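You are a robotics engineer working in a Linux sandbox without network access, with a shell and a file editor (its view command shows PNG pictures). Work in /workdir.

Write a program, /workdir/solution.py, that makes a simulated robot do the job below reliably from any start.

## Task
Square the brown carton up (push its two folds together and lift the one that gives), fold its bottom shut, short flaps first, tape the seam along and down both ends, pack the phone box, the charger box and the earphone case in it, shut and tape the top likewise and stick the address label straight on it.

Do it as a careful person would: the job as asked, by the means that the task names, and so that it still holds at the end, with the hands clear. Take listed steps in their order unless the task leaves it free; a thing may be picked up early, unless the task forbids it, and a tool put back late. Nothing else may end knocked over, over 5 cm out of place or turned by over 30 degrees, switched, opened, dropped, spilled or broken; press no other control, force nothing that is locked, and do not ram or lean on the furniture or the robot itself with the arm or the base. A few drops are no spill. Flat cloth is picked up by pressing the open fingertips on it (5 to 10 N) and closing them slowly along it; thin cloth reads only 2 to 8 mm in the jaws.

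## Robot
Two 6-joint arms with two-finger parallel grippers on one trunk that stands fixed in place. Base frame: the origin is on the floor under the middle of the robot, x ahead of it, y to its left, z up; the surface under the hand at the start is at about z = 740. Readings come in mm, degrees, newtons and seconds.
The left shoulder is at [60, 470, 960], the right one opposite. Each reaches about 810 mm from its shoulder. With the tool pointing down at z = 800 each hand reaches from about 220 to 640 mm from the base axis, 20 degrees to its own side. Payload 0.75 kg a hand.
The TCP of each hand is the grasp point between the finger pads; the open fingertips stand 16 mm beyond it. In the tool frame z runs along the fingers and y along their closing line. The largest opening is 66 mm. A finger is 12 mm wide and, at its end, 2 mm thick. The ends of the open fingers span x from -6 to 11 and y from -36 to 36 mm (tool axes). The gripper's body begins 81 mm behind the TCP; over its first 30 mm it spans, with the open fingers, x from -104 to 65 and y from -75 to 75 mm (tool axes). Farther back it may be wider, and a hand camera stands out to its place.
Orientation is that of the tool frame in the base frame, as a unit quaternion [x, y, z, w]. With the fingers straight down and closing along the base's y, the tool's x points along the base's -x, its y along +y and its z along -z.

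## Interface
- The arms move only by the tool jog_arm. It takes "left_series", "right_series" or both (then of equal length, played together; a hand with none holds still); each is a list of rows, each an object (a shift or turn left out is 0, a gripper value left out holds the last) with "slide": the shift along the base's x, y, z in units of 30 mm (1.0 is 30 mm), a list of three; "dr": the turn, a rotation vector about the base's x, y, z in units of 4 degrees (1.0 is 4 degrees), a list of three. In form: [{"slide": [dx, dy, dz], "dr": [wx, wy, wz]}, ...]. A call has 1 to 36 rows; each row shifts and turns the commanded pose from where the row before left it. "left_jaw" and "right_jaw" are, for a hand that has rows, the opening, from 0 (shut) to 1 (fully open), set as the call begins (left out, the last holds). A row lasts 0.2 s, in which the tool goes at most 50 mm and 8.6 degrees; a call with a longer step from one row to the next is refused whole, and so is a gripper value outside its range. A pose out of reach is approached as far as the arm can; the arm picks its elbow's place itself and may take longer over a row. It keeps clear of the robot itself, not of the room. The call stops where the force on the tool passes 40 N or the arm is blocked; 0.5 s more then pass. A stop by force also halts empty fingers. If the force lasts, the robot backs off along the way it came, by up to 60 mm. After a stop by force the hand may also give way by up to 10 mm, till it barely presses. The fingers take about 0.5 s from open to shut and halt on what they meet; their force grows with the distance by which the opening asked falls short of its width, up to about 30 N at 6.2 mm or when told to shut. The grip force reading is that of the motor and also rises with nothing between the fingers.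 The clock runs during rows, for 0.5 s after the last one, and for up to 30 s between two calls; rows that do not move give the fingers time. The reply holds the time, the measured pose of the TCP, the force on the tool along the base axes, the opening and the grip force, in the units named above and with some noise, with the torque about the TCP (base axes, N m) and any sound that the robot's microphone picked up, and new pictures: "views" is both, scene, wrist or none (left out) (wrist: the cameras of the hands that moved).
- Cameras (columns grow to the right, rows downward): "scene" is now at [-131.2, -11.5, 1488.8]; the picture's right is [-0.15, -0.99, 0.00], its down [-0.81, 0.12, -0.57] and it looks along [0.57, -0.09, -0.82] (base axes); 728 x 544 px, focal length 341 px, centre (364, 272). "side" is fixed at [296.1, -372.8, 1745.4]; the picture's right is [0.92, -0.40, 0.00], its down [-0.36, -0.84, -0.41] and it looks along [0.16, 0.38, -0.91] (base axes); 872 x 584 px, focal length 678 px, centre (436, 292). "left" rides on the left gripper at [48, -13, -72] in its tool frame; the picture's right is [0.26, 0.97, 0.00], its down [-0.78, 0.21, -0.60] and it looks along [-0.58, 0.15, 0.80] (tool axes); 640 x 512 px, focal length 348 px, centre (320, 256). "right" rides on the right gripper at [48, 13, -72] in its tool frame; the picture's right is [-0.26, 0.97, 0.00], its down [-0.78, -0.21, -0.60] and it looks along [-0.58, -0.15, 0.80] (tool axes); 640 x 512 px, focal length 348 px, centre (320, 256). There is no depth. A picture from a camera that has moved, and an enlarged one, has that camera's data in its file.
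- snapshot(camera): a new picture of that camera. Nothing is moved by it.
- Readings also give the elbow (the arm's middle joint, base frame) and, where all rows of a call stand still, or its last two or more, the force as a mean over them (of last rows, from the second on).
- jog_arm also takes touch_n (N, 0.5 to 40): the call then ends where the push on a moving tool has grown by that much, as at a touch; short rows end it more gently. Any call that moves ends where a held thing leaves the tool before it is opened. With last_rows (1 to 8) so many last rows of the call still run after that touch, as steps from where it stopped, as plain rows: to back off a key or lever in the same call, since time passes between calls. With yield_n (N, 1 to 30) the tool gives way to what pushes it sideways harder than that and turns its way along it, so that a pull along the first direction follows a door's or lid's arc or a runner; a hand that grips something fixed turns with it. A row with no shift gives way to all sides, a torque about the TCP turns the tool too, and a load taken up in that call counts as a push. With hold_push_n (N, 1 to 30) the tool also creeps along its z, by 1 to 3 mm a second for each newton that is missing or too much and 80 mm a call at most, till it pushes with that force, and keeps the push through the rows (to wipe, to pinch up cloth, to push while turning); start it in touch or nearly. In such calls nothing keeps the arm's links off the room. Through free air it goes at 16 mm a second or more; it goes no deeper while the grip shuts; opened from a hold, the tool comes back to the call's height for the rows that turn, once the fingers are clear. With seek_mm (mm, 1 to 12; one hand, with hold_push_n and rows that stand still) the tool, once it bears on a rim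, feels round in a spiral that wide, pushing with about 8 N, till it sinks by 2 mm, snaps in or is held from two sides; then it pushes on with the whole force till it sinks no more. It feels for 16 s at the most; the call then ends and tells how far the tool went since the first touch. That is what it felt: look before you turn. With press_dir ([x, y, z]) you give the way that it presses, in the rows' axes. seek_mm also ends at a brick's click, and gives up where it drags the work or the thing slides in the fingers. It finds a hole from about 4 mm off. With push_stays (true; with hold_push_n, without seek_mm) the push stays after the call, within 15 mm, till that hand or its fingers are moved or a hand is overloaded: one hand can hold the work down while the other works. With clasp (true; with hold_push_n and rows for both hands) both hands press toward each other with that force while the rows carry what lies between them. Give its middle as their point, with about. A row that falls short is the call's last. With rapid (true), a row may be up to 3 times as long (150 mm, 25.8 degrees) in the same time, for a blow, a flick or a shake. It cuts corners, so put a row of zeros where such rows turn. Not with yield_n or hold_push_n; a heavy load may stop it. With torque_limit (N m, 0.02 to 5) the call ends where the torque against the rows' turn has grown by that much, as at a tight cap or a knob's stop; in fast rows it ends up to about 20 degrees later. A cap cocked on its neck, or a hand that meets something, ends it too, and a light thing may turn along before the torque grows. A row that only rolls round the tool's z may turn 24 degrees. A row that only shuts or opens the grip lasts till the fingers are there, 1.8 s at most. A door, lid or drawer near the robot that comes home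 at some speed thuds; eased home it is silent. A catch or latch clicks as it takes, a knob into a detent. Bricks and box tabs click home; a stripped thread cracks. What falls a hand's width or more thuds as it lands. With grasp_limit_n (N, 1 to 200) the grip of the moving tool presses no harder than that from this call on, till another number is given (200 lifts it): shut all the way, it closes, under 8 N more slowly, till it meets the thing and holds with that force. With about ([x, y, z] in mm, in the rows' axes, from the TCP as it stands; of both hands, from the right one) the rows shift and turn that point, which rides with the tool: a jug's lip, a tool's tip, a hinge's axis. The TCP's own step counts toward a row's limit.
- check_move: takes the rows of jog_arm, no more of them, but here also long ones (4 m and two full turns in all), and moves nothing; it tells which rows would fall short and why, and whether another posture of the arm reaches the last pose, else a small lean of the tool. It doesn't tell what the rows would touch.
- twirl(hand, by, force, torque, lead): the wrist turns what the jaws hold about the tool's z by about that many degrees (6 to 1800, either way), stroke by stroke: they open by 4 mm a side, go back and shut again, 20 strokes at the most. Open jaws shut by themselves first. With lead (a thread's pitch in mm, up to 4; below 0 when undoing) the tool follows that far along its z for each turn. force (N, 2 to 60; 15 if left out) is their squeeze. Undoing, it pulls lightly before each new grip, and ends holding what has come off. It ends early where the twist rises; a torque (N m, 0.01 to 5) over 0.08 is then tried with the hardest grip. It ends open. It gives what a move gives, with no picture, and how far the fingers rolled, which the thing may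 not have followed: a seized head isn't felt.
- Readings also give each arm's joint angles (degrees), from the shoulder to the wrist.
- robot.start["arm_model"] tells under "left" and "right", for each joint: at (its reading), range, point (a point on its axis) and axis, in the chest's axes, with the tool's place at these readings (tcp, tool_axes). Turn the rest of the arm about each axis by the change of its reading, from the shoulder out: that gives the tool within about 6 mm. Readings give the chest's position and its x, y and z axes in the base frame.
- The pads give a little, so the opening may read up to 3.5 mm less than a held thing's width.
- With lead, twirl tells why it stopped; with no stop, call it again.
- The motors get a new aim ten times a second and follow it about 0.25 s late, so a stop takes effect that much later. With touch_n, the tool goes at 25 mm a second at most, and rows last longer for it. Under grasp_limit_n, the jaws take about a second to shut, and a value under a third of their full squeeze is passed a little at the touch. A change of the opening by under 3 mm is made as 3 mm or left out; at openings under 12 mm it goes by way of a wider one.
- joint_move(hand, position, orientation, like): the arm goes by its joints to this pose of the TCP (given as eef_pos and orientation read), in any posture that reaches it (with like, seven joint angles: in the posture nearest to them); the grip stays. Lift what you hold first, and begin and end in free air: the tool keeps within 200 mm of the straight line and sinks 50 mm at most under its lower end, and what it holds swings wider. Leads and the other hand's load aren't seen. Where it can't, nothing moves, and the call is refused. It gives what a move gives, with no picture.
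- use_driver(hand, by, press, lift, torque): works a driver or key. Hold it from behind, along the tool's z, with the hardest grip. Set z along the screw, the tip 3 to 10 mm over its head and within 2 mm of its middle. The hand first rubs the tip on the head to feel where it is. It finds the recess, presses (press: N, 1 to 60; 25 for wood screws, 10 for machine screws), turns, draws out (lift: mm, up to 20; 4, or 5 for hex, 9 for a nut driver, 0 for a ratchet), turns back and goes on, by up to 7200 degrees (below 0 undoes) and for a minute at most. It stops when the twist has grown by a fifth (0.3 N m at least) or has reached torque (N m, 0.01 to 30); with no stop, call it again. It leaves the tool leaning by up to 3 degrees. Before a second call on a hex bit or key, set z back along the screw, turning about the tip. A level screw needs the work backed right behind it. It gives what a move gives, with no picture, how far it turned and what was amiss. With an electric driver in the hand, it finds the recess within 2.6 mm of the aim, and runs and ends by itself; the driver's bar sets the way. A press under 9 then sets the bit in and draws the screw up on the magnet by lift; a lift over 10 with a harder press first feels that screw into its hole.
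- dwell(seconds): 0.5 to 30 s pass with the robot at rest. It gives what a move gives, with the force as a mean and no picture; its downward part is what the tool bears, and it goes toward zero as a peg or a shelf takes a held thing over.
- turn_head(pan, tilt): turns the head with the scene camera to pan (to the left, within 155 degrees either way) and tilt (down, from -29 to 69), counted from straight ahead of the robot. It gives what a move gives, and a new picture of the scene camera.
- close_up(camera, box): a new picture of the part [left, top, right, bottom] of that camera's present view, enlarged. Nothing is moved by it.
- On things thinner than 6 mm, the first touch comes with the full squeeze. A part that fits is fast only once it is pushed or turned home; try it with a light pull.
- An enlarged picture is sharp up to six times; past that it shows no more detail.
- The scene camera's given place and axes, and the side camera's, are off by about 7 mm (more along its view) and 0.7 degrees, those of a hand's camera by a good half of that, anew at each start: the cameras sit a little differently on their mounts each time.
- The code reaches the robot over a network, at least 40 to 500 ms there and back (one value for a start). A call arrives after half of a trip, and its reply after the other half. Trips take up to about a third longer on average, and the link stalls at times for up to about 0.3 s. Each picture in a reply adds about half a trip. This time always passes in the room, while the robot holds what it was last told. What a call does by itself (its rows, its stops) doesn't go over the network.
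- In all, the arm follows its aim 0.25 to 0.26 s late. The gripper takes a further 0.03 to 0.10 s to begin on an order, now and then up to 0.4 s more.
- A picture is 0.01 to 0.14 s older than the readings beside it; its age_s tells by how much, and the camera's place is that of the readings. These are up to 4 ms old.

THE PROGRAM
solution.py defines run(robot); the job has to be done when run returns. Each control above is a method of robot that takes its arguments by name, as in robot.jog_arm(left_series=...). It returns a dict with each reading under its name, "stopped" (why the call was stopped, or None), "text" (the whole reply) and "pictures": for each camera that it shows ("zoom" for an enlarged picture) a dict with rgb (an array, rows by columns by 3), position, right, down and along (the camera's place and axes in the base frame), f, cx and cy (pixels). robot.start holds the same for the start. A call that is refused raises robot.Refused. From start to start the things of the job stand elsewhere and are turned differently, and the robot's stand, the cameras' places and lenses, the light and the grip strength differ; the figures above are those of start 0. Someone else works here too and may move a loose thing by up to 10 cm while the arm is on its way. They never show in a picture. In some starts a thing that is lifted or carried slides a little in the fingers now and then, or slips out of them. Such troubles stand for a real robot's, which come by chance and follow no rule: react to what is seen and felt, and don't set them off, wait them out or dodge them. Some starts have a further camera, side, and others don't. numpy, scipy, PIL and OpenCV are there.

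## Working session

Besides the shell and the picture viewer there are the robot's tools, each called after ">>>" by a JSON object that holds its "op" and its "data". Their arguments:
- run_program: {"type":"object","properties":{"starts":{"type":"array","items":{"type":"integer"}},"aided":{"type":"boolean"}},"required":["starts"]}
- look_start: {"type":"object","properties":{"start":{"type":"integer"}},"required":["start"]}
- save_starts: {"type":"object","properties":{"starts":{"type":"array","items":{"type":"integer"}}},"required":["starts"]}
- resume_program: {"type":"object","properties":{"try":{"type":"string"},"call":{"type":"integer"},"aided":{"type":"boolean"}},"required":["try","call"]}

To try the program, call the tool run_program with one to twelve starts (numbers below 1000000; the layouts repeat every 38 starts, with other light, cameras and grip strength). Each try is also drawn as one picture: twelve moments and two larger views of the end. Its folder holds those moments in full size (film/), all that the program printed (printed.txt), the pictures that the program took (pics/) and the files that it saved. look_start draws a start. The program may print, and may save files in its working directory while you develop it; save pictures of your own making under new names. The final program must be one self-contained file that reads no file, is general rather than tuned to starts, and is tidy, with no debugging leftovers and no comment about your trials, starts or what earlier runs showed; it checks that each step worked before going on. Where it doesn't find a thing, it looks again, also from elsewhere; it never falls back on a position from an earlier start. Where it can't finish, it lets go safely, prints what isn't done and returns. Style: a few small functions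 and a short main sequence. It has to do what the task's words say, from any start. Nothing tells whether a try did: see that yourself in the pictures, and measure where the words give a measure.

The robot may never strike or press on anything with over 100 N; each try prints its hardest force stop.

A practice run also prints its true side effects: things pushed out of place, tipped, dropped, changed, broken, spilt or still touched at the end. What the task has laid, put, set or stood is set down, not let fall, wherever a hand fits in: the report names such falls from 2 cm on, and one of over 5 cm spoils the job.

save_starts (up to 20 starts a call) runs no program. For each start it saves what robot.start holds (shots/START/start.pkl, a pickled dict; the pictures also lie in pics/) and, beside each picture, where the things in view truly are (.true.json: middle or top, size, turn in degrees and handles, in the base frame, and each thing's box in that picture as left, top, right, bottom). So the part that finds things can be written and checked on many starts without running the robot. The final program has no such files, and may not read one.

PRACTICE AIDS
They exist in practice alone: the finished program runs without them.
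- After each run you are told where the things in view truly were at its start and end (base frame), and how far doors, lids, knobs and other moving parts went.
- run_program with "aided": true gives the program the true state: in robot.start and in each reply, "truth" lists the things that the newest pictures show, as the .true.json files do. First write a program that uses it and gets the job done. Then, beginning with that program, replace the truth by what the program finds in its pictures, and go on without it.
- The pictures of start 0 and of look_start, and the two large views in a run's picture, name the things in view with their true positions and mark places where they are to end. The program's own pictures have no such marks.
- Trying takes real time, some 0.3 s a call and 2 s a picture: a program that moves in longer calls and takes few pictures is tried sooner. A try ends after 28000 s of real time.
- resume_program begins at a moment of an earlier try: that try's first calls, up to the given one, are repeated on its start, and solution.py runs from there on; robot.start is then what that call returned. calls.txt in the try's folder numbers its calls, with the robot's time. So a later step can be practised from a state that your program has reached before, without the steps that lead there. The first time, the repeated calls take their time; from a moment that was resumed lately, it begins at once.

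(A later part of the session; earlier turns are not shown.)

```bash
cd /workdir && cat src/ORDER && wc -l src/*.py x/*.py && cat src/core.py
```

```text
core sight find scene square goods flaps tape flip label
   399 src/core.py
   206 src/find.py
   152 src/flaps.py
    29 src/flip.py
   177 src/goods.py
    81 src/label.py
   108 src/scene.py
   252 src/sight.py
   161 src/square.py
   128 src/tape.py
     5 x/a1.py
     7 x/a2.py
    23 x/c1.py
     6 x/c2.py
    17 x/c3.py
     4 x/f1.py
     7 x/f2.py
    23 x/fake.py
    11 x/g1.py
    15 x/g2.py
     6 x/g3.py
     6 x/g4.py
    10 x/k1.py
     9 x/l0.py
     4 x/l1.py
    14 x/load.py
     1 x/m1.py
    34 x/p1.py
    13 x/p2.py
    26 x/p3.py
     2 x/p4.py
     4 x/s1.py
     3 x/s2.py
     9 x/s3.py
    17 x/s4.py
     1 x/sense.py
    22 x/t1.py
    10 x/t2.py
     9 x/t3.py
    99 x/util.py
     5 x/v1.py
     5 x/v2.py
    44 x/wrap.py
  2164 total
"""Squares a flat carton up, tapes its bottom, packs it, tapes its top and labels it."""
import math
from collections import namedtuple
from functools import cache, cached_property, lru_cache
from itertools import combinations, islice

import cv2
import numpy as np
from scipy.spatial.transform import Rotation

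X, Y, Z = np.eye(3)
ZERO = np.zeros(3)
TABLE = 740.0


class Trouble(Exception):
    """A step did not work out."""


# ---------------------------------------------------------------- geometry

# A place, an orientation, and the force that the hand is to exert there.
< truncated lines 156-239 >
...]) - np.divide(thing.size[:2], 2), local[:, 2] - thing.size[2]]
    return np.linalg.norm(np.maximum(beyond, 0), axis=1) + np.minimum(beyond.max(1), 0)


# ---------------------------------------------------------------- arms

SHOULDER = vec(60, -470, 960)       # of the right arm; the left one is its mirror image
UPPER_ARM, FOREARM, HAND, ELBOW_SET = 305.9, 300.0, 200.0, 11.31
JOINT_LOW = vec(-173, -102, 28, -176, 4, -176)      # the wrist is never taken through its stretched posture
JOINT_HIGH = vec(173, 68, 176, 176, 124, 176)
STIFFNESS = vec(1.5, 3.8, 3.4, 0.9, 1.8, 0.17) * 1000       # N mm per degree
FRICTION = vec(0.1, 0.62, 0.45, 0.2, 0.26, 0.2)             # degrees by which a moving joint trails
SAG = 7.6                                                   # N of its own weight that the arm does not make up for
FINGERTIPS = Pose(vec(0, 0, 16), np.eye(3))
# Balls that make up a hand without its fingers: x, y, z in the tool frame, and radius.
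HAND_BALLS = np.array([(0, -60, -96, 16), (0, 60, -96, 16), (0, -25, -100, 22), (0, 25, -100, 22), (46, 0, -78, 22),
                       (-55, 0, -102, 22), (-102, 0, -112, 26), (0, 0, -145, 36), (0, 0, -200, 34)], float)


class Arm:
    """Kinematics of one arm, and the aims that make its soft joints follow a path and press as asked.

    Poses are those of the working frame: the fingertips, or the part of a held thing that does the work.
    """

    def __init__(self, name):
        self.name = name
        self.side = 1 if name == 'left' else -1
        self.mirror = np.diag([1.0, -self.side, 1.0])
        self.camera = Camera(name, self)
        self.work = FINGERTIPS
        self.load = 0.0
        self.force = ZERO
        self.offsets = np.zeros(6)      # true joint angles less their readings
        self.way = np.zeros(6)
        self.leads = np.array([-FRICTION, FRICTION])
        self.joints = self.goal = self.aim = self.width = None

    def tcp(self, q):
        upper, fore = 90 - q[1] - ELBOW_SET, 90 - q[1] - q[2]
        wrist = (level(q[0]) * (UPPER_ARM * cos(upper) + FOREARM * cos(fore))
                 + Z * (UPPER_ARM * sin(upper) + FOREARM * sin(fore)))
        T = rotation(Z * q[0]) @ rotation(Y * -fore) @ rotation(X * q[3]) @ rotation(Y * q[4]) @ rotation(X * q[5])
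        R = np.c_[-T[:, 2], T[:, 1], T[:, 0]]
        return Pose(self.mirror @ (SHOULDER + wrist + HAND * R[:, 2]), self.mirror @ R @ self.mirror)

    def pose_at(self, q):
        p, R, _ = self.tcp(q)
        return Pose(p + R @ self.work.p, R @ self.work.R)

    @property
    def pose(self):
        """Where the working frame is."""
        return self.pose_at(self.joints)

    @property
    def target(self):
        """Where the working frame was last sent."""
        return self.pose_at(self.goal)._replace(force=self.force)

    def posture(self, pose):
        """The joint angles that put the working frame at this pose; None if there are none."""
        R = pose.R @ self.work.R.T
        wrist = self.mirror @ (pose.p - R @ self.work.p - HAND * R[:, 2]) - SHOULDER
        span, out = norm(wrist), norm(wrist[:2])
        if not 60 < span < UPPER_ARM + FOREARM:
            return None
        upper = math.atan2(wrist[2], out) + math.acos((UPPER_ARM ** 2 + span ** 2 - FOREARM ** 2) / (2 * UPPER_ARM * span))
        fore = math.degrees(math.atan2(wrist[2] - UPPER_ARM * math.sin(upper), out - UPPER_ARM * math.cos(upper)))
        q1, q2 = yaw_of(wrist), 90 - math.degrees(upper) - ELBOW_SET
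        R = self.mirror @ R @ self.mirror
        T = rotation(Y * fore) @ rotation(Z * -q1) @ np.c_[R[:, 2], R[:, 1], -R[:, 0]]
        q = vec(q1, q2, 90 - fore - q2, yaw_of((-T[2, 0], T[1, 0])), math.degrees(math.acos(np.clip(T[0, 0], -1, 1))),
                yaw_of((T[0, 2], T[0, 1])))
        return q if np.all(q - self.offsets > JOINT_LOW) and np.all(q - self.offsets < JOINT_HIGH) else None

    def solve(self, pose, near=None):
        q = self.posture(pose)
        if q is None or near is not None and np.abs(q - near).max() > 50:
            raise Trouble(f'the {self.name} hand cannot reach {np.round(pose.p)}')
        return q

    def reaches(self, pose):
        """Whether the arm gets there with its elbow still well bent."""
        q = self.posture(pose)
        return q is not None and q[2] > 48

    def homeward(self, point):
        """The horizontal direction from a point to the shoulder."""
        return unit(at_height(self.mirror @ SHOULDER - point, 0))

    def raised(self, pose, height):
        """A pose this far above another, tipped toward the shoulder if it can't be reached otherwise."""
        axis = cross(Z, self.homeward(pose.p))
        poses = [Pose(pose.p + height * Z, turn(axis, lean) @ pose.R) for lean in range(0, 45, 4)]
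        return next(filter(self.reaches, poses), poses[0])

    def hand_balls(self, pose, opening):
        """The middles and radii of balls that make up the hand at this pose, with its fingers that far apart."""
        fingers = [(0, side * (opening / 2 + 0.1 * back), 16 - back, 3 + 0.17 * back) for side in (-1, 1) for back in (2, 25, 55)]
        balls = np.vstack([HAND_BALLS, fingers])
        return pose.p + (balls[:, :3] - self.work.p) @ self.work.R @ pose.R.T, balls[:, 3]

    def clearance(self, pose, things, opening):
        """The least room between the hand and things."""
        middles, radii = self.hand_balls(pose, opening)
        return min([(distances(middles, thing) - radii).min() for thing in things], default=math.inf)

    def limbs(self):
        """The arm as it stands, in groups of balls (middles, radii) whose hulls hold it."""
        q, (middles, radii) = self.joints, self.hand_balls(self.pose, self.width)
        elbow = self.mirror @ (SHOULDER + UPPER_ARM * (level(q[0]) * sin(q[1] + ELBOW_SET) + Z * cos(q[1] + ELBOW_SET)))
        middles, radii = np.vstack([middles, elbow, self.mirror @ SHOULDER]), np.r_[radii + 4, 55, 55]
        return [(middles[group], radii[group]) for group in ([0, 1, 4, 7, 8], [5, 6, 7], [9, 11, 0, 2], [12, 14, 1, 3], [8, 15], [15, 16])]

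    def levers(self, q, point):
        """Shift in mm, per radian of each joint, of a point fixed in the tool frame."""
        places = [self.tcp(q + 0.01 * step) for step in np.vstack([np.zeros(6), np.eye(6)])]
        places = np.array([p + R @ point for p, R, _ in places])
        return (places[1:] - places[0]) / math.radians(0.01)

    def lead_to(self, q, force):
        """The aim for the next row: ahead of q by what friction, weight and the wanted force take up."""
        step = q - self.goal
        self.way = np.clip(self.way + step / 0.08, -1, 1)
        self.goal, self.force = q, force
        torque = self.levers(q, vec(0, 0, -0.7 * HAND))[:, 2] * SAG
        if self.load or force.any():
            torque += self.levers(q, self.work.p) @ force + self.levers(q, self.work.p / 2)[:, 2] * self.load
        return self.tcp(q - self.offsets + (self.leads * [1 - self.way, 1 + self.way]).sum(0) / 2 + torque / STIFFNESS)

    def learn(self):
        """Takes from what the joints are off by, in free air, how far ahead their aims have to be."""
        error = self.goal - self.joints
        self.leads = self.leads + error * np.array([self.way < -0.5, self.way > 0.5])
        self.leads = np.clip(self.leads, -3 * FRICTION - 0.5, 3 * FRICTION + 0.5)
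        self.way = np.where(np.abs(error) > 0.1, np.sign(error), self.way)

    def set_offsets(self, offsets):
        self.joints, self.goal = self.joints + offsets - self.offsets, self.goal + offsets - self.offsets
        self.offsets = offsets

    def lag(self):
        """How far the working frame is short of where it was sent."""
        return self.target.p - self.pose.p


def row_count(a, b, mm, degrees):
    return max(1, math.ceil(max(norm(b.p - a.p) / mm, norm(turn_between(a.R, b.R)) / degrees,
                                norm(b.force - a.force) / 3) - 1e-6))


class Rig:
    """The robot, with moves along poses for one arm or both."""

    def __init__(self, robot):
        self.robot = robot
        self.left, self.right = self.arms = Arm('left'), Arm('right')
        self.head = Camera('scene')
        self.heard = []
        self.scene = Scene()
        self.read(robot.start)
        for arm in self.arms:
            self.restart(arm)
            arm.aim = Pose(arm.aim.p + 8 * Z, frame(-Z, y=Y))

    def read(self, reply):
        for arm in self.arms:
            if arm.name + '_width' in reply:
                arm.joints = np.delete(vec(*reply[arm.name + '_joint angles']), 2) + arm.offsets
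                arm.width = reply[arm.name + '_width']
        for line in reply['text'].split('\n'):
            if line.startswith('heard:'):
                self.heard += line[6:].replace(',', ' ').split()
        return reply

    def call(self, control, **arguments):
        try:
            return self.read(getattr(self.robot, control)(**arguments))
        except self.robot.Refused as refusal:
            raise Trouble(f'{control} was refused: {refusal}')

    @staticmethod
    def restart(arm):
        """After a stop the controller goes on from where the arm is."""
        arm.goal, arm.aim, arm.force = arm.joints, arm.tcp(arm.joints - arm.offsets), ZERO
        arm.way = np.zeros(6)

    def move(self, paths, speed=25, jaws=None, rest=0, **options):
        """Takes the arms along their paths, {arm: pose or poses}, in step; speed is in mm a row."""
        paths = {arm: [path] if isinstance(path, Pose) else list(path) for arm, path in paths.items()}
        here = {arm: arm.target for arm in paths}
        tracks = {arm: [(arm.goal, arm.force)] for arm in paths}
        for i in range(max(map(len, paths.values()))):
            there = {arm: path[min(i, len(path) - 1)] for arm, path in paths.items()}
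            rows = max(row_count(here[arm], there[arm], speed, min(6, 2 + speed / 5)) for arm in paths)
            for arm, track in tracks.items():
                for row in range(1, rows + 1):
                    pose = blend(here[arm], there[arm], row / rows)
                    track.append((arm.solve(pose, near=track[-1][0]), pose.force))
            here = there
        self.play({arm: track[1:] + track[-1:] * rest for arm, track in tracks.items()}, jaws, **options)

    def route(self, arm, pose, opening):
        """Joint angles, a row apart, on the lowest way to a pose that keeps the hand off the obstacles."""
        def room(q):
            return arm.clearance(arm.pose_at(q), obstacles, opening)

        end, obstacles, routes = arm.solve(pose), self.scene.obstacles(), []
        for height in (0, 40, 80, 130, 190):
            try:
                stops = [arm.goal] + [arm.solve(arm.raised(arm.pose_at(q), height)) for q in (arm.goal, end) if height] + [end]
            except Trouble:
                break
            route = [a + (b - a) * s for a, b in zip(stops, stops[1:])
                     for s in np.linspace(0, 1, 2 + int(np.abs((b - a) / vec(4, 4, 4, 7, 7, 8)).max()))[1:]]
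            routes.append((min(map(room, route)), route))
            if routes[-1][0] > min(25, room(arm.goal) - 2, room(end) - 2):
                break
        return max(routes, key=lambda route: route[0])[1]

    def swing(self, poses, jaws=None):
        """Takes the arms through free air to their poses, {arm: pose}."""
        routes = {arm: self.route(arm, pose, max(arm.width, (jaws or {}).get(arm, 0))) for arm, pose in poses.items()}
        rows = max(map(len, routes.values()))
        self.play({arm: [(route[min(row, len(route) - 1)], ZERO) for row in range(rows)] for arm, route in routes.items()}, jaws)

    def play(self, tracks, jaws=None, **options):
        """Sends rows that lead the arms through their tracks of (joint angles, force)."""
        series = {arm: [] for arm in tracks}
        for steps in zip(*tracks.values()):
            aims = {arm: arm.lead_to(*step) for arm, step in zip(tracks, steps)}
            parts = max(row_count(arm.aim, aim, 48, 8.3) for arm, aim in aims.items())
            for arm, aim in aims.items():
                series[arm] += parts * [{'slide': list((aim.p - arm.aim.p) / 30 / parts),
                                         'dr': list(turn_between(arm.aim.R, aim.R) / 4 / parts)}]
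                arm.aim = aim
        options.update({arm.name + '_jaw': float(np.clip(mm / 66, 0, 1)) for arm, mm in (jaws or {}).items()})
        for first in range(0, max(map(len, series.values())), 36):
            reply = self.call('jog_arm', **{arm.name + '_series': rows[first:first + 36]
                                            for arm, rows in series.items()}, **options)
            if reply['stopped'] or 'out of reach' in reply['text']:
                for arm in self.arms if reply['stopped'] else tracks:
                    self.restart(arm)
                raise Trouble(reply['stopped'] or 'an arm was in its own way or the other one\'s')

    def settle(self, *arms, within=1.5):
        """Corrects what the arms, in free air, are off by."""
        for _ in range(3):
            off = [arm for arm in arms if norm(arm.lag()) > within]
            if not off:
                break
            for arm in off:
                arm.learn()
            self.play({arm: [(arm.goal, arm.force)] for arm in off})

    def reach(self, paths, **options):
        self.move(paths, **options)
        self.settle(*paths)

    def feel(self, ways, most=30):
        """Edges the arms on the way they came, {arm: direction}, until each is held up; tells whether all were."""
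        trails = {arm: [arm.pose.p @ way] for arm, way in ways.items()}
        for _ in range(int(most / 3)):
            self.move({arm: shifted(arm.target, 3 * ways[arm], arm.force) for arm in trails})
            for arm, trail in list(trails.items()):
                trail.append(arm.pose.p @ ways[arm])
                if len(trail) > 2 and trail[-1] - trail[-3] < 2.2:
                    del trails[arm]
            if not trails:
                return True
        return False

    def grip(self, arm, opening, **options):
        """Sets the opening in mm and gives the fingers time."""
        self.play({arm: [(arm.goal, arm.force)] * 4}, {arm: opening}, **options)

    def retire(self, *arms):
        """Takes the hands up and aside, out of the head's view of the table."""
        homes = {arm: Pose(vec(280, 520 * arm.side, 1060), frame(-Z, x=-X)) for arm in arms or self.arms}
        away = {arm: home for arm, home in homes.items() if norm(arm.target.p - home.p) > 5}
        if away:
            self.swing(away)

    def wait(self, seconds):
        parts = math.ceil(seconds / 30)
        for _ in range(parts):
            self.call('dwell', seconds=seconds / parts)


def leaning(toward, lean, x=None, y=None):
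    """Fingers down, with the hand tipped toward this horizontal direction."""
    return frame(-Z * cos(lean) - toward * sin(lean), x=x, y=y)
```

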